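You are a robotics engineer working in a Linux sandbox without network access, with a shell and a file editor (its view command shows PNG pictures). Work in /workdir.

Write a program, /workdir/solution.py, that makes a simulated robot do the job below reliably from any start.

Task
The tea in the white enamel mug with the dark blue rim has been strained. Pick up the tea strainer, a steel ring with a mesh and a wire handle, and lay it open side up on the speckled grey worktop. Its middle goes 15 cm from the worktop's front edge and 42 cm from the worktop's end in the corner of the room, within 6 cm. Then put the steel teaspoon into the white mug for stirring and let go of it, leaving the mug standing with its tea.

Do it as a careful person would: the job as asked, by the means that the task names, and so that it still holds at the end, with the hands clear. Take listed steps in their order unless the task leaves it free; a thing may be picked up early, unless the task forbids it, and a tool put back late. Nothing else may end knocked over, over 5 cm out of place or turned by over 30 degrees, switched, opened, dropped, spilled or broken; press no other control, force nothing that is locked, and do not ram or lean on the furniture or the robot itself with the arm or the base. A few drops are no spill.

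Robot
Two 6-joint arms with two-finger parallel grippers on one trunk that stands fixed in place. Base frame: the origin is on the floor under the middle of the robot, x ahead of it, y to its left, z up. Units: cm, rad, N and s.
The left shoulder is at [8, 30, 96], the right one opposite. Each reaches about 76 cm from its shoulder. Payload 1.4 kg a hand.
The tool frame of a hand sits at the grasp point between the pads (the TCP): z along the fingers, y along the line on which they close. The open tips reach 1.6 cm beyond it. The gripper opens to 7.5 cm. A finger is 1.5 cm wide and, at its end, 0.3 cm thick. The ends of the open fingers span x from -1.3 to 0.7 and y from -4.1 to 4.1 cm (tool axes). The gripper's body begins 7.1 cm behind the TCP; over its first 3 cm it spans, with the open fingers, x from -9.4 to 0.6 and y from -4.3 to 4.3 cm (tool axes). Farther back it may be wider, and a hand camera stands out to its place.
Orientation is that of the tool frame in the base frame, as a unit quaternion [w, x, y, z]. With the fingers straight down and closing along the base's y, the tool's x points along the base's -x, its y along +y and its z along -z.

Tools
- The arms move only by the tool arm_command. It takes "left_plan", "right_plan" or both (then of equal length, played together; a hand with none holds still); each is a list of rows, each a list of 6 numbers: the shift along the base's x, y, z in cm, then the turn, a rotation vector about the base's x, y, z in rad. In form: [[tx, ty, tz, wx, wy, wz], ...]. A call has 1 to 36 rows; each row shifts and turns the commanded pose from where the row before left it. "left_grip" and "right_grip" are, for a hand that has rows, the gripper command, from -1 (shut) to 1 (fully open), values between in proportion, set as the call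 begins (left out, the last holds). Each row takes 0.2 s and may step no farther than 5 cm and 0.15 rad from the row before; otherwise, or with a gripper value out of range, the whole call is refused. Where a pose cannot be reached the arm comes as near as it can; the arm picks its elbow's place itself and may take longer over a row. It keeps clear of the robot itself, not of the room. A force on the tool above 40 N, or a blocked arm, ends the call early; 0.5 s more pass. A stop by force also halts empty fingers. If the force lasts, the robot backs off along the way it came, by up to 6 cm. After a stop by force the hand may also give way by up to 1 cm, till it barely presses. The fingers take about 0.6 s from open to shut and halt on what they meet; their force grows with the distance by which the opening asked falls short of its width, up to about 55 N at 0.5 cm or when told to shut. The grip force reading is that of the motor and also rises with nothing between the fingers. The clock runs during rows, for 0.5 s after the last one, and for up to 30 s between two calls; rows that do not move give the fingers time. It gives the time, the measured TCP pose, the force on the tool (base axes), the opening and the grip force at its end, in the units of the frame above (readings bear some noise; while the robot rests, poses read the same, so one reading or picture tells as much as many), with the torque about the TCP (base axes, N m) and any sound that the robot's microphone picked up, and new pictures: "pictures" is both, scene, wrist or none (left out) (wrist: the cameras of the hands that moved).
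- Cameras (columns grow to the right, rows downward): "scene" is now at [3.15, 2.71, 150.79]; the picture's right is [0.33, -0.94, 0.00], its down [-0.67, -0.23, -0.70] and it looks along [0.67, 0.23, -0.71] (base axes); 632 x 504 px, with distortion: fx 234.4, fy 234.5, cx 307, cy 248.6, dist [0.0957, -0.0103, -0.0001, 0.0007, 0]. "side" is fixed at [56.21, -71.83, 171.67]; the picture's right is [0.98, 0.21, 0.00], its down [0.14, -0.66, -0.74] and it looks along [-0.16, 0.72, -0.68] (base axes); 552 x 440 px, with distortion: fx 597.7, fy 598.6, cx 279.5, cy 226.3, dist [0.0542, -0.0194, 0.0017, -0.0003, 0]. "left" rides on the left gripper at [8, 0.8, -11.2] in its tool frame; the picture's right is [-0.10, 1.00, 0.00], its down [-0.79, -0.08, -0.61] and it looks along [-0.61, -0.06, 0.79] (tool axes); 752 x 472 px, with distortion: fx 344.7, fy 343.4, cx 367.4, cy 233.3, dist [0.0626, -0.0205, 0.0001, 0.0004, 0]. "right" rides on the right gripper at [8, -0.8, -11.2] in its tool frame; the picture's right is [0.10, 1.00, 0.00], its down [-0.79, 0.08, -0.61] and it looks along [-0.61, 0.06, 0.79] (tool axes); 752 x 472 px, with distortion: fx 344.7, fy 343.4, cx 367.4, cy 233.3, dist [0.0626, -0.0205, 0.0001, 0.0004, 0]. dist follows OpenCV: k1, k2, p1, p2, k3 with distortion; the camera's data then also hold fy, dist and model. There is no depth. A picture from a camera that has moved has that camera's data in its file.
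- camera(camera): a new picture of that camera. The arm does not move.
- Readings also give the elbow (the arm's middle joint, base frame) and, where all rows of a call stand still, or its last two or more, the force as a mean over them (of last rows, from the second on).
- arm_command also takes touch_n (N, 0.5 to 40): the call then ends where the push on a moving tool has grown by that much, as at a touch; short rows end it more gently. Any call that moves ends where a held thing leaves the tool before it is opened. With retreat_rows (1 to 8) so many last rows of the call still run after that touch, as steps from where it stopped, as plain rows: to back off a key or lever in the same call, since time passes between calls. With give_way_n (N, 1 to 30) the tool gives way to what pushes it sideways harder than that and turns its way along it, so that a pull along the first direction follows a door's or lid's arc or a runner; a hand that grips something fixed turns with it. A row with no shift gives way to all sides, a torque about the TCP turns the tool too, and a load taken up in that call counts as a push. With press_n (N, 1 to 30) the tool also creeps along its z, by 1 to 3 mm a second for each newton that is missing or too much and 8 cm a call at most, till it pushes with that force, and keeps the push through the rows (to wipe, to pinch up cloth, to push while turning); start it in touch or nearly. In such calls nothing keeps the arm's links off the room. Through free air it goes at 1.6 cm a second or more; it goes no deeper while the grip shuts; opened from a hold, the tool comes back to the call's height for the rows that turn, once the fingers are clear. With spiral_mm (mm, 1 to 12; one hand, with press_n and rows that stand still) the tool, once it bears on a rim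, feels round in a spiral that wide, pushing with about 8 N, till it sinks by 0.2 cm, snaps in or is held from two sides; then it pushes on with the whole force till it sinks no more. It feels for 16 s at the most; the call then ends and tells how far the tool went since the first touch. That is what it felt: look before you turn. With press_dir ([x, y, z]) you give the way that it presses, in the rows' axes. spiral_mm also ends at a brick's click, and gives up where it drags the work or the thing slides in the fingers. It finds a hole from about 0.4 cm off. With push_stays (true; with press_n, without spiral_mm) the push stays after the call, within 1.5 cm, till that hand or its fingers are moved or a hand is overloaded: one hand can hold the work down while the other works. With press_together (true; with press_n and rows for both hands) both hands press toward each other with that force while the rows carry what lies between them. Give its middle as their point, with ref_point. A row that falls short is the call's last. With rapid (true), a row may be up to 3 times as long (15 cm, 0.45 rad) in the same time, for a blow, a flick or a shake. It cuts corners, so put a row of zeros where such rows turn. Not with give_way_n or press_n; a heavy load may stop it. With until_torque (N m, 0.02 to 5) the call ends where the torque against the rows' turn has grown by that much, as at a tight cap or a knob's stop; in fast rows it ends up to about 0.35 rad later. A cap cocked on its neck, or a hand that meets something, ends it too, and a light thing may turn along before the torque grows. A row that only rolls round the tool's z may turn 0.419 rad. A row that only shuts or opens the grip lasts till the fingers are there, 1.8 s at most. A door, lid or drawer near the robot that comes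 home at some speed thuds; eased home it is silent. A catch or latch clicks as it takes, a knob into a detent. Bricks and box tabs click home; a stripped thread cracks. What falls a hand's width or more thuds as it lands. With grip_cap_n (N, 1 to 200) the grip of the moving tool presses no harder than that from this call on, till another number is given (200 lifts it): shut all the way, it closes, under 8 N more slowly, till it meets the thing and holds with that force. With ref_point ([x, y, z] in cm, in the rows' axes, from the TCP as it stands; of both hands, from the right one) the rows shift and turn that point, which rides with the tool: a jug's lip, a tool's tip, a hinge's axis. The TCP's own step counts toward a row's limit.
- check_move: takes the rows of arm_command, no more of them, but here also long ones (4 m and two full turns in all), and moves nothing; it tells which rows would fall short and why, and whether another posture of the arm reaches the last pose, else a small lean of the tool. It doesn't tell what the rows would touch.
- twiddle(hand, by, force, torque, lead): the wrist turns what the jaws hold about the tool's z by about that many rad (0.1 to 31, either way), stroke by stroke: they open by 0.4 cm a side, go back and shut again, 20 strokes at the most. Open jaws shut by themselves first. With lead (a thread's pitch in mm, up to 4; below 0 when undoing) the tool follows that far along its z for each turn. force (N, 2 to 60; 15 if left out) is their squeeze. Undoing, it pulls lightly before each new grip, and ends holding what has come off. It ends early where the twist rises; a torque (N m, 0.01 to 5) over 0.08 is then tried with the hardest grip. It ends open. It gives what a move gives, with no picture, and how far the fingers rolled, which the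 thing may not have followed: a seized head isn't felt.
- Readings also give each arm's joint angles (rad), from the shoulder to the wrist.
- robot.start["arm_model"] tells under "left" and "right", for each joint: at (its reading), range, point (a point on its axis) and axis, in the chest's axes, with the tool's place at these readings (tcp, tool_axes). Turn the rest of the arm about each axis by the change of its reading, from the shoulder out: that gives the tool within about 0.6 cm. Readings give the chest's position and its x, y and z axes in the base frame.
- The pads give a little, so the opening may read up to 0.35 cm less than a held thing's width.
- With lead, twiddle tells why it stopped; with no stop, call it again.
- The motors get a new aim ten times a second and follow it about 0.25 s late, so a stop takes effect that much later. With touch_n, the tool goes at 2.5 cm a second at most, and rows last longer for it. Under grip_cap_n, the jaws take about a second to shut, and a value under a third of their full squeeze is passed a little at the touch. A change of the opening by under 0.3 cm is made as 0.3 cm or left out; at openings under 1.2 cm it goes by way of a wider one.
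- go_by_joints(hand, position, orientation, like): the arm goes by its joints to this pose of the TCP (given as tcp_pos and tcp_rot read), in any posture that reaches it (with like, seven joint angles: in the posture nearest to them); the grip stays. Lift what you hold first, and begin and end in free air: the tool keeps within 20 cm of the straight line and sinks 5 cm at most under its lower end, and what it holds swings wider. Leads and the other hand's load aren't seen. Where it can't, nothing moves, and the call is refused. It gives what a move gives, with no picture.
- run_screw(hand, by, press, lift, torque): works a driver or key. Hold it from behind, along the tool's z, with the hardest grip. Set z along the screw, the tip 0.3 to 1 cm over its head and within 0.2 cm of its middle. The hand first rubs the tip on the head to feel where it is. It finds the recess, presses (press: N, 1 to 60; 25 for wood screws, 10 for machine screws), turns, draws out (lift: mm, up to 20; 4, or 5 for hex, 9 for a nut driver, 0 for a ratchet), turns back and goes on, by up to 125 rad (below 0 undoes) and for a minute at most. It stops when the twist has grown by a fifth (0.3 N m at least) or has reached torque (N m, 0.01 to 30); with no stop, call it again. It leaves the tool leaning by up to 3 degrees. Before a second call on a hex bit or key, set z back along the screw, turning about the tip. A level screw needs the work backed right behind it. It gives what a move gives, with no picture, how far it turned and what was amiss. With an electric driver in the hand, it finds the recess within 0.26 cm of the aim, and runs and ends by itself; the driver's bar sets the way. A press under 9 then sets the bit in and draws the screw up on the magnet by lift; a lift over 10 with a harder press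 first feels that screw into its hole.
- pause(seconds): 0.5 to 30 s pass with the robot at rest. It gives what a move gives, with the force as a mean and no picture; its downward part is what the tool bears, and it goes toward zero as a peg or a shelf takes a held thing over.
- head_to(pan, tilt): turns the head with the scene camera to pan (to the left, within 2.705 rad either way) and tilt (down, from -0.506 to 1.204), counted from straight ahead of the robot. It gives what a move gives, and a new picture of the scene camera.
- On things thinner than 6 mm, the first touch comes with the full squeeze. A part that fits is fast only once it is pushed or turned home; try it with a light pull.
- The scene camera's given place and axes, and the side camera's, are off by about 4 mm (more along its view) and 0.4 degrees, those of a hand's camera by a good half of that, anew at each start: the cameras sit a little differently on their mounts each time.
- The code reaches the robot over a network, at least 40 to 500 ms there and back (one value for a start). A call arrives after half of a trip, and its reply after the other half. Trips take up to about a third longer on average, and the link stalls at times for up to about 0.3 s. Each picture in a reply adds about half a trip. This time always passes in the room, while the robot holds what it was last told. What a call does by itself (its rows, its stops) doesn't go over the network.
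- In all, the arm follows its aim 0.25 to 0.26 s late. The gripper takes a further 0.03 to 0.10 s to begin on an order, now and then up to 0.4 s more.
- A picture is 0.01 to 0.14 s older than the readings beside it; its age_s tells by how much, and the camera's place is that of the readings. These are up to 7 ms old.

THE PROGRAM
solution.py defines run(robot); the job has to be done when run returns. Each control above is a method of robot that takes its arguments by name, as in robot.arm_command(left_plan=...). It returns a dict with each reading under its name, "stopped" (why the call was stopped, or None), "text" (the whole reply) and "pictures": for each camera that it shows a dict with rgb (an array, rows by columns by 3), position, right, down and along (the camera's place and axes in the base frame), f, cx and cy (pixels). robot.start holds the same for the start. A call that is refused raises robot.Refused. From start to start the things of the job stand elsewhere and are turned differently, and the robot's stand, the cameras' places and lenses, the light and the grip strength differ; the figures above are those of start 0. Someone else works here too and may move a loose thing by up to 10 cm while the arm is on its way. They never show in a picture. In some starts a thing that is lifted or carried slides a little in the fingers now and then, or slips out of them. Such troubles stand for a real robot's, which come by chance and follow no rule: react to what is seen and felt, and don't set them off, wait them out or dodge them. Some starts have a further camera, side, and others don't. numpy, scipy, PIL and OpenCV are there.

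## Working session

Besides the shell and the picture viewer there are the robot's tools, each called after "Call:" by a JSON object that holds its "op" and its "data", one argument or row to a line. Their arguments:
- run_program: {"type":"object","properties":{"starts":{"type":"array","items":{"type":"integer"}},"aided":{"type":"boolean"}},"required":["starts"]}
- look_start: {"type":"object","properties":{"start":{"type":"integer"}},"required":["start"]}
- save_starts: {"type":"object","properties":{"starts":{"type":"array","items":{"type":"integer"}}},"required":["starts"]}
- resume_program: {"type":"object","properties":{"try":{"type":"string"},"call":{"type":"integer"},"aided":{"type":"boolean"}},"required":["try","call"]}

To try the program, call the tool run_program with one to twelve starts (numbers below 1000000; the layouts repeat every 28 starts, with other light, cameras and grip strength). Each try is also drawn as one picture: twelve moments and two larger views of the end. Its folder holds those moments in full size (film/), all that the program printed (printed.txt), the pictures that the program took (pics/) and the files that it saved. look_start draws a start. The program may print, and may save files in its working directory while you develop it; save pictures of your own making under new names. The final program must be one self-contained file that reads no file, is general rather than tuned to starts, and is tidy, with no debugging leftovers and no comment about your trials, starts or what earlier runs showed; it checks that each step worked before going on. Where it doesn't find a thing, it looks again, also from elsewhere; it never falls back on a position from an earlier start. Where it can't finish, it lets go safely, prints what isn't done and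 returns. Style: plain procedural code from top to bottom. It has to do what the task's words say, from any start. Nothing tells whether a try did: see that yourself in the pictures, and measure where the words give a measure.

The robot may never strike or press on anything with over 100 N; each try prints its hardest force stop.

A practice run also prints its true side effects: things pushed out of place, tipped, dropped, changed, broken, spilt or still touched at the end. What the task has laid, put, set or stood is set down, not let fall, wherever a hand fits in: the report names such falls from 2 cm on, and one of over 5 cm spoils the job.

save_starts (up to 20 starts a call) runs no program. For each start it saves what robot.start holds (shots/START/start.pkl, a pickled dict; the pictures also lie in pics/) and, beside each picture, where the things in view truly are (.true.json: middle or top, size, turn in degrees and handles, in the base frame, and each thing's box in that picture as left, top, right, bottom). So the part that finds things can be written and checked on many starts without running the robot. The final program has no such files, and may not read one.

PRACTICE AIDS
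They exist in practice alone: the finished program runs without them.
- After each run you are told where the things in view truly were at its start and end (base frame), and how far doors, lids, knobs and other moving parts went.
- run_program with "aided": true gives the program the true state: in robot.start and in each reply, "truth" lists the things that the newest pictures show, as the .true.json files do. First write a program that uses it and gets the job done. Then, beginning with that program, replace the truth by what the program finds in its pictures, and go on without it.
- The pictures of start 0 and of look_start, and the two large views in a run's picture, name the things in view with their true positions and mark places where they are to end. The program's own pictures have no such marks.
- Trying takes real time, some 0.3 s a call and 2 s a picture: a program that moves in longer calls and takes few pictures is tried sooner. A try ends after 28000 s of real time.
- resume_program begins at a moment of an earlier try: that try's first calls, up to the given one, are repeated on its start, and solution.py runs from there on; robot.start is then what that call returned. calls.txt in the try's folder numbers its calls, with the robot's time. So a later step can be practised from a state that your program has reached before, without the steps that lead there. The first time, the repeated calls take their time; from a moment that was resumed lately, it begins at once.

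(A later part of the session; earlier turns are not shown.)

```bash
cd /workdir && ls -la . src dev && wc -l src/* dev/*.py && cat src/10_head.py
```

```text
.:
total 80
drwxr-xr-x  9 agent agent  4096 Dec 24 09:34 .
drwxr-xr-x 22 root  root   4096 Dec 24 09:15 ..
-rw-r--r--  1 agent agent   740 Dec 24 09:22 crop.py
drwxr-xr-x  2 agent agent  4096 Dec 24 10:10 dev
-rw-r--r--  1 agent agent   486 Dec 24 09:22 mont.py
drwxr-xr-x  2 agent agent  4096 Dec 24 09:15 pics
drwxr-xr-x 14 agent agent  4096 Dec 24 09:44 runs
drwxr-xr-x 50 agent agent  4096 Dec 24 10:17 shots
-rw-r--r--  1 agent agent 30501 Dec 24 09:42 solution.py
drwxr-xr-x  2 agent agent  4096 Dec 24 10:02 src
drwxr-xr-x  3 agent agent  4096 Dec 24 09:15 start0
-rw-r--r--  1 agent agent   905 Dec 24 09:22 summ.py
drwxr-xr-x  2 agent agent  4096 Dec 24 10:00 v

dev:
total 92
drwxr-xr-x 2 agent agent 4096 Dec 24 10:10 .
drwxr-xr-x 9 agent agent 4096 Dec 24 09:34 ..
-rw-r--r-- 1 agent agent 1466 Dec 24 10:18 aid.py
-rw-r--r-- 1 agent agent 4059 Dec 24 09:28 base0.py
-rw-r--r-- 1 agent agent  810 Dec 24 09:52 data.py
-rw-r--r-- 1 agent agent  303 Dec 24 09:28 fake.py
-rw-r--r-- 1 agent agent 4897 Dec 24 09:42 flow_aid.py
-rw-r--r-- 1 agent agent  759 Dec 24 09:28 handview.py
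-rw-r--r-- 1 agent agent 2555 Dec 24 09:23 kin.py
-rw-r--r-- 1 agent agent 1584 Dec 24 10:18 lib.py
-rw-r--r-- 1 agent agent  905 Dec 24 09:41 pics.py
-rw-r--r-- 1 agent agent 2159 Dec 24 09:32 plan0.py
-rw-r--r-- 1 agent agent 2053 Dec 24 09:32 show.py
-rw-r--r-- 1 agent agent 1128 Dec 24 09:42 spy.py
-rw-r--r-- 1 agent agent 1474 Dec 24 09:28 t1.py
-rw-r--r-- 1 agent agent  945 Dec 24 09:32 t2.py
-rw-r--r-- 1 agent agent  983 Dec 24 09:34 t3.py
-rw-r--r-- 1 agent agent 1534 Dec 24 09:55 t4.py
-rw-r--r-- 1 agent agent 1250 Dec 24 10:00 t5.py
-rw-r--r-- 1 agent agent 1017 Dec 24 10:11 t6.py
-rw-r--r-- 1 agent agent 1562 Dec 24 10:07 t7.py
-rw-r--r-- 1 agent agent  621 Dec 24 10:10 t8.py

src:
total 56
drwxr-xr-x 2 agent agent  4096 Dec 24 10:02 .
drwxr-xr-x 9 agent agent  4096 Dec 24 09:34 ..
-rw-r--r-- 1 agent agent 15282 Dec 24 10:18 10_head.py
-rw-r--r-- 1 agent agent 11330 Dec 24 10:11 20_see.py
-rw-r--r-- 1 agent agent  6833 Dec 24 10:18 25_find.py
-rw-r--r-- 1 agent agent  9112 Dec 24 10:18 30_plan.py
  308 src/10_head.py
  223 src/20_see.py
  143 src/25_find.py
  173 src/30_plan.py
   27 dev/aid.py
   76 dev/base0.py
   16 dev/data.py
    8 dev/fake.py
   59 dev/flow_aid.py
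   16 dev/handview.py
   48 dev/kin.py
   24 dev/lib.py
   17 dev/pics.py
   31 dev/plan0.py
   33 dev/show.py
   27 dev/spy.py
   30 dev/t1.py
   19 dev/t2.py
   16 dev/t3.py
   31 dev/t4.py
   24 dev/t5.py
   12 dev/t6.py
   21 dev/t7.py
   12 dev/t8.py
 1394 total
"""Lay the tea strainer on the worktop, then stand the teaspoon in the enamel mug.

Lengths are in cm and in the base frame. A pose is a 4 x 4 matrix; most functions take whole stacks of them.
"""
import cv2
import numpy as np
from scipy import ndimage
from scipy.spatial.transform import Rotation

HANDS = ("left", "right")
UP = np.array([0.0, 0.0, 1.0])

# The job.
FROM_FRONT, FROM_END, TOLERANCE = 15.0, 42.0, 6.0

# Sizes of the furniture and the things.
WORKTOP, SLAB = 91.0, 5.4
FREE_DEPTH = 36.0  # the arms stay out of the strip along the back wall, where the tall things and the glassware stand

# Mug frame: origin on the worktop under the axis, handle along +x. Balls are x, y, z, radius.
MUG_RADIUS, MUG_HEIGHT = 4.3, 8.0
MUG_BALLS = np.array([[0, 0, 0, 4.0], [5.2, 0, 0, 1.0], [6.6, 0, 0, 1.0]])
BLUE_MUG_SIZE = (0.95, 0.95, 1.19)

# Strainer frame: origin in the ring's centre, handle along -x, open side +z.
RING_RADIUS, BOWL_DEPTH, HANDLE_END, STRAINER_MIDDLE = 3.25, 3.0, -13.8, -4.7
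SLOPE_ON_MUG, SLOPE_ON_WORKTOP = 21.0, 13.0
STRAINER_BALLS = np.array([[0, 0, 0, 3.3], [4, 0, 0, 0.7]] + [[x, 0, 0, 0.8] for x in (-5, -7, -9, -11, -13)])
STRAINER_WIRE = np.array([[-3.2, 0.93, 0], [-5.1, 0.6, 0], [-13.0, 0.83, 0], [-13.5, 0.57, 0], [-13.6, 0, 0]])
STRAINER_BOWL = [(3.5, 0.15), (3.5, -0.25), (3.2, -0.35), (3.0, -1.3), (2.5, -2.2), (1.6, -2.85), (0.1, -3.05)]

# Spoon frame: origin on the worktop under the middle of the lying spoon, bowl along +x.
SPOON_TIP = np.array([7.0, 0.0, 0.7])
SPOON_BALLS = np.array([[5.5, 0, 1.2, 1.5], [3.8, 0, 1.2, 1.3]] + [[x, 0, 0.6, 0.6] for x in (-6.5, -4.5, -2.5, -0.5, 1.5)])
SPOON_SHAPE = np.array([  # x, and there the half width, the height and the bowl's depth
    [-7.0, -6.8, -6.3, -5.5, -4.0, -2.0, 0.00, 1.50, 2.40, 2.80, 3.30, 4.00, 4.80, 5.60, 6.30, 6.80, 7.00],
    [0.17, 0.39, 0.43, 0.42, 0.39, 0.31, 0.22, 0.18, 0.22, 0.54, 1.00, 1.31, 1.36, 1.13, 0.78, 0.46, 0.12],
    [0.23, 0.17, 0.14, 0.12, 0.25, 0.65, 1.08, 1.28, 1.30, 1.27, 1.22, 1.18, 1.12, 1.04, 0.97, 0.92, 0.90],
    [0.00, 0.00, 0.00, 0.00, 0.00, 0.00, 0.00, 0.00, 0.00, 0.23, 0.45, 0.78, 0.98, 0.90, 0.60, 0.25, 0.00]])

# The hand in its tool frame: one finger as x, z, radius and the rest, with the camera on its stalk, as balls.
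FINGER = np.array([[0.35, 1.3, 0.3], [-0.5, 0.5, 0.3], [0.3, 0.2, 0.4], [-1.3, -0.4, 0.4], [0.1, -1.4, 0.6],
                   [-2.2, -1.6, 0.6], [-0.3, -3.3, 1.0], [-3.6, -3.4, 0.9], [-0.6, -5.8, 1.35], [-3.4, -5.8, 1.35],
                   [-6.0, -5.8, 1.1]])
HAND_BALLS = np.array([[x, y, z, 1.6] for x in (-1.0, -4.4, -7.9) for y in (-2.8, 0.0, 2.8) for z in (-7.3, -9.0)]
                      + [[-4.4, 0, z, 3.0] for z in (-11, -14, -17)]
                      + [[x, 0, -13.3, 1.0] for x in (1.0, 4.0, 6.5)] + [[9.3, y, -13.0, 1.5] for y in (-0.8, 0.8)])
FINGER_CORNERS = np.array([[0.7, -0.05, 1.7], [0.7, 0.4, 1.7], [0.7, 2.3, -5.6], [0.7, 2.3, -7.5], [0.7, -0.05, -7.0],
                           [-7.0, -0.1, -7.0], [-7.0, -0.1, -5.5]])
FINGERTIP = np.array([0.35, 0.0, 1.3])
FINGERTIP_RADIUS = 0.3
FULL_OPENING = 7.5

# The grid on which obstacles are mapped, and the number of directions in which edges are looked for.
MAP_CORNER, MAP_STEP, MAP_SHAPE = np.array([20.0, -60.0]), 0.25, (360, 560)
DIRECTIONS = 16


class Unfinished(Exception):
    """The job can't be carried on."""


# ---------------------------------------------------------------- poses

def combinations(*axes):
    """Every combination of the given values, as one flat array for each axis."""
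    return [a.ravel().astype(float) for a in np.meshgrid(*axes, indexing="ij")]


def shift(x, y, z):
    x, y, z = np.broadcast_arrays(x, y, z)
    pose = np.zeros(x.shape + (4, 4)) + np.eye(4)
    pose[..., :3, 3] = np.stack([x, y, z], -1)
    return pose


def turn(axis, degrees):
    angle = np.radians(degrees)
    i, j = {"x": (1, 2), "y": (2, 0), "z": (0, 1)}[axis]
    pose = np.zeros(np.shape(angle) + (4, 4)) + np.eye(4)
    pose[..., i, i] = pose[..., j, j] = np.cos(angle)
    pose[..., j, i], pose[..., i, j] = np.sin(angle), -np.sin(angle)
    return pose


def at(pose, points):
    """Where points given in the frame of each pose lie."""
    points = np.asarray(points, float)
    if points.ndim == 1:
        return pose[..., :3, :3] @ points + pose[..., :3, 3]
    return points @ np.swapaxes(pose[..., :3, :3], -1, -2) + pose[..., None, :3, 3]


def heading(pose):
    return np.degrees(np.arctan2(pose[..., 1, 0], pose[..., 0, 0]))


def pointing_down(tilt):
    """The tool with its fingers down, leaning toward +x by tilt, its camera on the -x side."""
    return turn("y", 180.0 - tilt)


def between(start, end, count):
    """Poses on the straight way from start to end, both included."""
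    part = np.linspace(0, 1, count)[:, None]
    swing = Rotation.from_matrix(end[:3, :3] @ start[:3, :3].T).as_rotvec()
    poses = shift(*(start[:3, 3] + part * (end[:3, 3] - start[:3, 3])).T)
    poses[:, :3, :3] = Rotation.from_rotvec(part * swing).as_matrix() @ start[:3, :3]
    return poses


# ---------------------------------------------------------------- the arm's geometry

def read_arm(model, chest):
    """Link lengths and joint ranges, in the angles that joints_for uses."""
    used = [0, 1, 3, 4, 5, 6]
    points, axes = np.array(model["point"], float)[used], np.array(model["axis"], float)[used]
    tool = shift(*(model["tcp"] + chest))
    tool[:3, :3] = np.array(model["tool_axes"]).T
    outward = np.cross(axes[1], UP)
    wrist = points[5] + axes[5] * ((points[4] - points[5]) @ axes[5])
    chain = [complex((p - points[0]) @ outward, p[2]) for p in (*points[1:4], wrist)]
    arm = {"base": points[0] * [1, 1, 0] + chest, "shoulder": chain[0], "links": np.abs(np.diff(chain)),
           "wrist": tool[:3, :3].T @ (wrist - model["tcp"])}
    sense = np.sign([axes[0][2], -1, -1, -1, axes[4] @ np.cross(tool[:3, 2], axes[1]), axes[5] @ tool[:3, 2]])
    play = (np.array(model["range"]) - np.array(model["at"])[:, None])[used]
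    ends = joints_for(arm, tool)[0][:, None] + sense[:, None] * play
    arm["low"], arm["high"] = ends.min(1), ends.max(1)
    return arm


def in_arm_plane(yaw, point):
    """A point of the arm's upright plane, given as outward + 1j * up, as a vector in space."""
    return np.stack([point.real * np.cos(yaw), point.real * np.sin(yaw), point.imag], -1)


def joints_for(arm, tool):
    """The joint angles for tool poses, and the length that the arm has to spare there."""
    upper, fore, link = arm["links"]
    wrist = at(tool, arm["wrist"]) - arm["base"]
    yaw = np.arctan2(wrist[..., 1], wrist[..., 0])
    local = (turn("z", -np.degrees(yaw)) @ tool)[..., :3, :3]
    pitch = np.arctan2(local[..., 2, 2], local[..., 0, 2])
    swing = np.arcsin(np.clip(local[..., 1, 2], -1, 1))
    hinge = local[..., 2, :] * np.cos(pitch)[..., None] - local[..., 0, :] * np.sin(pitch)[..., None]
    roll = np.arctan2(hinge[..., 1], -hinge[..., 0])
    span = np.hypot(wrist[..., 0], wrist[..., 1]) + 1j * wrist[..., 2] - link * np.exp(1j * pitch) - arm["shoulder"]
    bend = np.arccos(np.clip((np.abs(span) ** 2 - upper ** 2 - fore ** 2) / (2 * upper * fore), -1, 1))
    lift = np.angle(span) + np.arctan2(fore * np.sin(bend), upper + fore * np.cos(bend))
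    return np.stack([yaw, lift, -bend, pitch - lift + bend, swing, roll], -1), upper + fore - np.abs(span)


def arm_chain(arm, joints):
    """Elbow, end of the forearm and direction of the wrist link in the arm's plane."""
    ways = np.exp(1j * np.cumsum(joints[..., 1:4], -1))
    elbow = arm["shoulder"] + arm["links"][0] * ways[..., 0]
    return elbow, elbow + arm["links"][1] * ways[..., 1], ways[..., 2]


def tool_for(arm, joints):
    _, forearm, way = arm_chain(arm, joints)
    wrist = arm["base"] + in_arm_plane(joints[..., 0], forearm + arm["links"][2] * way)
    angles = np.degrees(joints)
    return (shift(*np.moveaxis(wrist, -1, 0)) @ turn("z", angles[..., 0]) @ turn("y", -np.angle(way, deg=True))
            @ turn("z", angles[..., 4]) @ turn("y", 90.0) @ turn("z", angles[..., 5]) @ shift(*-arm["wrist"]))


def joint_room(arm, joints):
    return np.minimum(joints - arm["low"], arm["high"] - joints).min(-1)


def arm_balls(arm, tools, opening, load=None):
    """Balls that cover the load, the fingers, the hand and the arm, in that order: centres and radii."""
    parts = [] if load is None else [(tools, load)]
    parts += [(tools @ shift(0, side * opening / 2, 0), np.c_[FINGER[:, 0], side * FINGER[:, 2], FINGER[:, 1:]])
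              for side in (-1, 1)]
    parts.append((tools, HAND_BALLS))
    joints = joints_for(arm, tools)[0]
    elbow, forearm, way = arm_chain(arm, joints)
    flat = np.stack([forearm + way * (arm["links"][2] - 1.5 + 6j), forearm + way * (2 + 3j)]
                    + [forearm + (elbow - forearm) * part for part in np.linspace(0, 1, 7)], -1)
    centres = [at(pose, balls[:, :3]) for pose, balls in parts] + [arm["base"] + in_arm_plane(joints[..., :1], flat)]
    radii = [balls[:, 3] for _, balls in parts] + [np.full(flat.shape[-1], 4.0)]
    return np.concatenate(centres, -2), np.concatenate(radii)


def held_balls(hold, balls):
    """A held thing's balls in the tool frame; hold is the tool's pose in the thing's frame."""
    return np.c_[at(np.linalg.inv(hold), balls[:, :3]), balls[:, 3]]


# ---------------------------------------------------------------- room to move

def outside_corner(a, b):
    """Signed distance from the region where both a and b are negative."""
    return np.hypot(np.maximum(a, 0), np.maximum(b, 0)) + np.minimum(np.maximum(a, b), 0)


def gap_to_things(job, centres):
    """Distance of points from the enamel mug's wall and from all else that stands on the worktop."""
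    height = centres[..., 2] - WORKTOP
    from_axis = np.linalg.norm(centres[..., :2] - job["mug"][:2, 3], axis=-1)
    gap = outside_corner(np.abs(from_axis - MUG_RADIUS + 0.15) - 0.15, height - MUG_HEIGHT)
    cells = np.moveaxis((centres[..., :2] - MAP_CORNER) / MAP_STEP, -1, 0)
    for top, distance in job["clutter"]:
        gap = np.minimum(gap, outside_corner(ndimage.map_coordinates(distance, cells, order=1, mode="nearest"),
                                             height - top))
    return gap


def clearance(job, hand, tools, opening, load=None, touching=False):
    """The least gap round the arm at each tool pose. With touching, fingers and load may meet the worktop."""
    centres, radii = arm_balls(job[hand], tools, opening, load)
    to_worktop = outside_corner(job["front"] - centres[..., 0], centres[..., 2] - WORKTOP) - radii
    if touching:
        to_worktop = to_worktop[..., 2 * len(FINGER) + (0 if load is None else len(load)):]
    return np.minimum(to_worktop.min(-1), (gap_to_things(job, centres) - radii).min(-1))


def awkwardness(job, hand, tools, opening, cost):
    """Adds to cost how tight each tool pose is for the joints and in the room; infinite if it won't do."""
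    joints, spare = joints_for(job[hand], tools)
    room = joint_room(job[hand], joints)
    cost = cost + np.maximum(0, 1 - room / 0.2) + np.maximum(0, 1 - spare / 2.5)
    cost[(room < 0.04) | (spare < 0.6)] = np.inf
    possible = np.flatnonzero(np.isfinite(cost))
    for first in range(0, len(possible), 4000):
        batch = possible[first:first + 4000]
        gap = clearance(job, hand, tools[batch], np.broadcast_to(opening, cost.shape)[batch], touching=True)
        cost[batch] += np.where(gap < 0.4, np.inf, 3 * np.maximum(0, 1 - gap / 3) ** 2)
    return cost


# ---------------------------------------------------------------- moving

def tool_pose(job, hand):
    w, x, y, z = job["reply"][hand + "_tcp_rot"]
    pose = shift(*job["reply"][hand + "_tcp_pos"])
    pose[:3, :3] = Rotation.from_quat([x, y, z, w]).as_matrix()
    return pose


def opening_of(job, hand):
    return job["reply"][hand + "_opening"]


def follow(job, hand, path, pace):
    """Plays a closely sampled path at about pace cm a row. False if the arm stopped or fell short."""
    turns = Rotation.from_matrix(path[1:, :3, :3] @ np.swapaxes(path[:-1, :3, :3], 1, 2)).magnitude()
    way = np.r_[0, np.cumsum(np.maximum(np.linalg.norm(np.diff(path[:, :3, 3], axis=0), axis=1), 28 * turns))]
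    stations = np.searchsorted(way, np.linspace(0, way[-1], int(way[-1] / pace) + 2)[1:-1])
    path = path[np.r_[0, stations, -1].astype(int)]
    for first in range(0, len(path) - 1, 36):
        part = path[first:first + 37]
        turns = Rotation.from_matrix(part[1:, :3, :3] @ np.swapaxes(part[:-1, :3, :3], 1, 2)).as_rotvec()
        rows = np.c_[np.diff(part[:, :3, 3], axis=0), turns].tolist()
        reply = job["reply"] = job["robot"].arm_command(**{hand + "_plan": rows})
        if reply["stopped"] or "out of reach" in reply["text"]:
            job[hand]["aim"] = tool_pose(job, hand)
            return False
        job[hand]["aim"] = part[-1]
    return True


def go_straight(job, hand, goal, pace=1.5):
    return follow(job, hand, between(job[hand]["aim"], goal, 200), pace)


def travel(job, hand, goal, load=None, pace=3.0):
    """Goes to goal joint by joint, with the arm raised on the way as far as it takes to keep clear."""
    arm = job[hand]
    start, end = joints_for(arm, arm["aim"])[0], joints_for(arm, goal)[0]
    end = np.clip(end, arm["low"] + 0.01, arm["high"] - 0.01)
    part = np.linspace(0, 1, 401)
    best_cost, best_path = np.inf, None
    for rise, lead, lag in zip(*combinations([0, 0.08, 0.16, 0.26, 0.4, 0.6], [0, 0.25], [0, 0.25])):
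        joints = start + np.interp(part, [lead, 1 - lag], [0, 1])[:, None] * (end - start)
        joints[:, 1] += rise * np.sin(np.pi / 2 * np.interp(part, [0, 0.3, 0.7, 1], [0, 1, 1, 0]))
        path = tool_for(arm, joints)
        probes = path[::10]
        gap = clearance(job, hand, probes, opening_of(job, hand), load)
        wanted = np.minimum(4.0, np.minimum(*(gap[i] + 0.3 * np.linalg.norm(probes[:, :3, 3] - probes[i, :3, 3], axis=1)
                                              for i in (0, -1))))
        cost = np.max(wanted - gap) + 2 * rise + 0.2 * (lead + lag)
        if cost < best_cost and gap.min() > min(0.8, gap[0], gap[-1]) - 0.3 and joints[:, 1].max() < arm["high"][1]:
            best_cost, best_path = cost, path
    return best_path is not None and follow(job, hand, best_path, pace)


def set_opening(job, hand, opening, **options):
    job["reply"] = job["robot"].arm_command(**{hand + "_plan": [[0.0] * 6] * 3,
                                               hand + "_grip": 2 * opening / FULL_OPENING - 1}, **options)


def settle(job, hand, goal, within=0.25):
    """Takes out what the soft joints have left between the tool and goal."""
    for _ in range(2):
        miss = goal[:3, 3] - tool_pose(job, hand)[:3, 3]
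        if np.linalg.norm(miss) > within:
            go_straight(job, hand, shift(*np.clip(0.8 * miss, -1, 1)) @ job[hand]["aim"])


def park(job, hand):
    """Draws the arm back over its own base, clear of the worktop and out of the head's view."""
    side = np.sign(job[hand]["base"][1])
    goal = shift(*(job[hand]["base"] + [19, 3 * side, 8])) @ turn("z", 10 * side) @ pointing_down(25.0)
    if np.linalg.norm(goal[:3, 3] - job[hand]["aim"][:3, 3]) > 2:
        travel(job, hand, goal)
```

```bash
cd /workdir && cat src/20_see.py
```

```text
# ---------------------------------------------------------------- pictures

def view_of(picture, zoom=1, region=None):
    """A picture freed of distortion and cut down to a region's points: log brightness, tint and projection."""
    lens = np.array([[picture["f"], 0, picture["cx"]], [0, picture.get("fy", picture["f"]), picture["cy"]], [0, 0, 1]])
    axes = np.array([picture[name] for name in ("right", "down", "along")], float)
    eye = np.array(picture["position"], float)
    to_camera = np.c_[axes, -axes @ eye]
    low, high = np.zeros(2), np.array(picture["rgb"].shape[1::-1])
    if region is not None:
        corners = np.clip(pixels({"matrix": lens @ to_camera}, region), low, high)
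        low, high = corners.min(0), corners.max(0)
    cut = np.array([[zoom, 0, -zoom * low[0]], [0, zoom, -zoom * low[1]], [0, 0, 1]]) @ lens
    source = cv2.initUndistortRectifyMap(lens, np.array(picture.get("dist", [0.0] * 5)), None, cut,
                                         [int(zoom * n) for n in high - low], cv2.CV_32FC1)
    colour = cv2.remap(np.log(picture["rgb"].astype(np.float32) + 10), *source, cv2.INTER_CUBIC,
                       borderMode=cv2.BORDER_REPLICATE)
    outside = cv2.remap(np.zeros(picture["rgb"].shape[:2], np.uint8), *source, cv2.INTER_NEAREST, borderValue=1)
    tint = colour - colour.mean(-1, keepdims=True)
    return {"light": colour.mean(-1), "tint": tint - np.median(tint[::4, ::4], (0, 1)), "hidden": outside,
            "matrix": cut @ to_camera, "eye": eye, "zoom": zoom}


def pixels(view, points):
    flat = points @ view["matrix"][:, :3].T + view["matrix"][:, 3]
    return flat[..., :2] / np.maximum(flat[..., 2:], 0.1)


def seen_at(view, image, x, y, z):
    """What an image of this view holds at a two-dimensional array of points."""
    where = pixels(view, np.stack(np.broadcast_arrays(x, y, z), -1)).astype(np.float32)
    return cv2.remap(image, np.clip(where, -1, 9999), None, cv2.INTER_LINEAR, borderMode=cv2.BORDER_REPLICATE)


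def grown(mask, by):
    return cv2.dilate(mask.astype(np.uint8), cv2.getStructuringElement(cv2.MORPH_ELLIPSE, (2 * by + 1, 2 * by + 1)))


def broadly(image, size):
    """A brightness or tint image without its thin and small features."""
    middle = np.median(image[::8, ::8])
    levels = np.clip((image - middle) * 80 + 128.5, 0, 255).astype(np.uint8)
    return (cv2.medianBlur(levels, size).astype(np.float32) - 128) / 80 + middle


def hide(view, points, filled=True):
    """Takes what lies within points, or only the strokes between pairs of them, out of later searches in this view."""
    drawn = np.clip(pixels(view, points.reshape(-1, 3)), -9999, 9999).astype(np.int32)
    if filled:
        hull = cv2.convexHull(drawn)
        cv2.fillConvexPoly(view["hidden"], hull, 1)
        cv2.polylines(view["hidden"], [hull], True, 1, 9)
    else:
        cv2.polylines(view["hidden"], drawn.reshape(-1, 2, 2), False, 1, 6)
    if "edges" in view:
        view["edges"][:, view["hidden"] > 0] = 0


def hide_gripper(view, tool, opening):
    hide(view, at(tool, np.stack(combinations([-9.4, 0.8], [-4.5, 4.5], [-6.0, -10.0]), -1)))
    for side in (-1, 1):
        hide(view, at(tool, (FINGER_CORNERS + [0, opening / 2, 0]) * [1, side, 1]))


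def look(job, hand):
    """A new view from a hand's camera, once the arm has come to rest."""
    job["reply"] = job["robot"].arm_command(**{hand + "_plan": [[0.0] * 6]}, pictures="wrist")
    view = view_of(job["reply"]["pictures"][hand])
    hide_gripper(view, tool_pose(job, hand), opening_of(job, hand))
    return view


# ---------------------------------------------------------------- matching outlines to pictures

def edge_maps(view):
    """For each direction, how much each pixel speaks for (up to 1) or against an edge or line running that way."""
    across, along = 0.55 + 0.55 * view["zoom"], 4.0
    rows, columns = np.mgrid[-10:11, -10:11]
    maps = np.empty((DIRECTIONS, *view["light"].shape), np.float32)
    for layer, angle in zip(maps, np.arange(DIRECTIONS) * np.pi / DIRECTIONS):
        a = (columns * np.cos(angle) + rows * np.sin(angle)) / along
        b = (rows * np.cos(angle) - columns * np.sin(angle)) / across
        bell = np.exp(-(a * a + b * b) / 2)
        step, line = b * bell, 0.7 * (b * b - np.average(b * b, weights=bell)) * bell
        energy = cv2.magnitude(*(cv2.filter2D(view["light"], -1, kernel / bell.sum()) for kernel in (step, line)))
        layer[:] = energy / (0.003 + np.exp(cv2.blur(np.log(energy + 0.002), (41, 41))))
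    strongest = cv2.dilate(maps.max(0), np.ones((5, 5), np.uint8))
    maps -= 0.7 + 0.4 * maps.mean(0)
    maps *= (view["hidden"] == 0) / (2 + 0.85 * strongest)
    for layer in maps:
        layer[:] = SK[0] * layer + SK[1] * cv2.GaussianBlur(layer, (0, 0), SK[2])
    maps[:, [0, -1]] = maps[:, :, [0, -1]] = 0
    return maps


def match(view, outline, poses):
    """How well the picture bears out an outline (pairs of points) at each pose: about 0 by chance, 1 at best."""
    if "edges" not in view:
        view["edges"] = edge_maps(view)
    height, width = view["light"].shape
    ends = np.c_[outline.reshape(-1, 3), np.ones(2 * len(outline))].T.astype(np.float32)
    scores = []
    for first in range(0, len(poses), 1000):
        flat = (view["matrix"] @ poses[first:first + 1000]).astype(np.float32).reshape(-1, 4) @ ends
        depth = np.maximum(flat[2::3], 0.1)
        u, v = flat[0::3] / depth, flat[1::3] / depth
        direction = np.rint(np.arctan2(v[:, 1::2] - v[:, ::2], u[:, 1::2] - u[:, ::2]) * (DIRECTIONS / np.pi))
        column = np.clip((u[:, 1::2] + u[:, ::2] + 1) / 2, 0, width - 1).astype(np.int32)
        row = np.clip((v[:, 1::2] + v[:, ::2] + 1) / 2, 0, height - 1).astype(np.int32)
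        scores.append(view["edges"].take((direction.astype(np.int32) % DIRECTIONS * height + row) * width + column).mean(1))
    return np.concatenate(scores)


def best_of(rate, low, high, count):
    """The values between low and high that rate highest, and their rating: many random tries, then breeding."""
    dice = np.random.default_rng(0)
    values = dice.uniform(low, high, (count, len(low)))
    rating = np.concatenate([rate(values[first:first + 20000]) for first in range(0, count, 20000)])
    for size in np.geomspace(1000, 100, 60).astype(int):
        best = np.argsort(-rating)[:size]
        values, rating = values[best], rating[best]
        stride = 10 ** dice.uniform(-2.0, 0.0, (size, 1)) * (dice.random(values.shape) < 0.8)
        bred = np.clip(values + stride * (dice.permutation(values) - dice.permutation(values)), low, high)
        bred_rating = rate(bred)
        better = bred_rating > rating
        values[better], rating[better] = bred[better], bred_rating[better]
    return values[np.argmax(rating)], rating.max()


def eye_in(view, pose):
    return at(np.linalg.inv(pose), view["eye"])


def fit(view, outline_for, guess, doubt, pivot=(0.0, 0.0, 0.0)):
    """The pose near guess that the picture bears out best, and the match of the part that can be seen there.

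    doubt is how far the guess may well be off: along its x, y and z, and in degrees about them at pivot.
    """
    def nudged(values):
        x, y, z, roll, pitch, yaw = (values * doubt).T
        return (guess @ shift(pivot[0] + x, pivot[1] + y, pivot[2] + z) @ turn("z", yaw) @ turn("y", pitch)
                @ turn("x", roll) @ shift(*np.negative(pivot)))

    values = np.zeros(6)
    for reach, count in ((2.5, 50000), (0.7, 3000)):
        outline = outline_for(eye_in(view, nudged(values)))
        values, _ = best_of(lambda v: match(view, outline, nudged(v)) - 0.004 * (v * v).sum(1),
                            values - reach, values + reach, count)
    pose = nudged(values)
    hidden = seen_at(view, view["hidden"], *at(pose, outline).T).mean()
    return pose, match(view, outline, pose[None])[0] / max(1 - hidden, 0.6)


# ---------------------------------------------------------------- outlines, each for an eye in the thing's frame

def strokes(points, length):
    """A line through points, cut into pieces of about that length."""
    points = np.array(points, float)
    way = np.r_[0, np.cumsum(np.linalg.norm(np.diff(points, axis=0), axis=1))]
    stations = np.linspace(0, way[-1], max(2, round(way[-1] / length) + 1))
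    points = np.stack([np.interp(stations, way, axis) for axis in points.T], -1)
    return np.stack([points[:-1], points[1:]], 1)


def arc(radius, z, start=0.0, end=360.0):
    angles = np.radians(np.linspace(start, end, 41))
    return np.stack([radius * np.cos(angles), radius * np.sin(angles), np.full(41, z)], -1)


def flanks(pieces, radius, eye):
    """Both edges of a rod along the pieces. Its radius may differ along x, y and z."""
    sideways = np.cross(pieces[:, 1] - pieces[:, 0], pieces.mean(1) - eye)
    sideways *= radius / np.linalg.norm(sideways, axis=1, keepdims=True)
    return np.concatenate([pieces + sideways[:, None], pieces - sideways[:, None]])


def silhouette(sections, eye, count):
    """The outline, in count pieces, of a body given as a row of cross-sections."""
    ahead = sections.mean((0, 1)) - eye
    axes = Rotation.align_vectors([UP], [ahead / np.linalg.norm(ahead)])[0].as_matrix()
    local, scale = (sections - eye) @ axes.T, 50 * np.linalg.norm(ahead)
    flat = local[..., :2] / np.maximum(local[..., 2:], 1) * scale + 600
    mask = np.zeros((1200, 1200), np.uint8)
    for pair in zip(flat, flat[1:]):
        cv2.fillConvexPoly(mask, cv2.convexHull(np.rint(np.concatenate(pair)).astype(np.int32)), 1)
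    border = max(cv2.findContours(mask, cv2.RETR_EXTERNAL, cv2.CHAIN_APPROX_NONE)[0], key=len)
    pieces = strokes(border[:, 0], cv2.arcLength(border, False) / count)
    nearest = np.linalg.norm(pieces.mean(1)[:, None] - flat.reshape(-1, 2), axis=-1).argmin(1)
    rays = np.concatenate([(pieces - 600) / scale, np.ones((len(pieces), 2, 1))], -1)
    return eye + rays * local[..., 2].ravel()[nearest, None, None] @ axes


def mug_outline(eye):
    facing = np.degrees(np.arctan2(eye[1], eye[0]))
    half = np.degrees(np.arccos(min(1.0, 4.04 / np.hypot(*eye[:2]))))
    rim = arc(4.13, 7.78) if eye[2] > MUG_HEIGHT else arc(4.13, 7.78, facing - half, facing + half)
    parts = [flanks(strokes(rim, 0.9), [0.12, 0.12, 0.2], eye)]
    if half > 45:
        parts += [strokes([end + UP, end + 7 * UP], 0.8) for end in arc(4.04, 0, facing - half, facing + half)[[0, -1]]]
        parts.append(strokes(arc(3.94, 0.17, facing - half + 10, facing + half - 10), 0.8))
    return np.concatenate(parts)


def mug_handle_outline():
    return strokes(at(shift(4.9, 0, 4.5) @ turn("x", 90.0), arc(2.4, 0, -100, 100)), 0.5)


def strainer_outline(eye):
    wire = strokes(np.r_[STRAINER_WIRE, STRAINER_WIRE[-2::-1] * [1, -1, 1]], 0.8)
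    bowl = np.array([arc(radius, z) for radius, z in STRAINER_BOWL])
    return np.concatenate([flanks(wire, 0.06, eye), strokes(arc(3.2, 0.15), 0.8), silhouette(bowl, eye, 30)])


def spoon_outline(eye):
    x = np.linspace(-7, 7, 85)[:, None]
    width, height, hollow = (np.interp(x, SPOON_SHAPE[0], row) for row in SPOON_SHAPE[1:])
    side, up, _ = arc(1.0, 0).T
    sections = np.broadcast_arrays(x, width * side, height + 0.04 * up - hollow * np.minimum(up, 0) ** 2)
    return silhouette(np.stack(sections, -1), eye, 70)

SK=[1,0,3]
```

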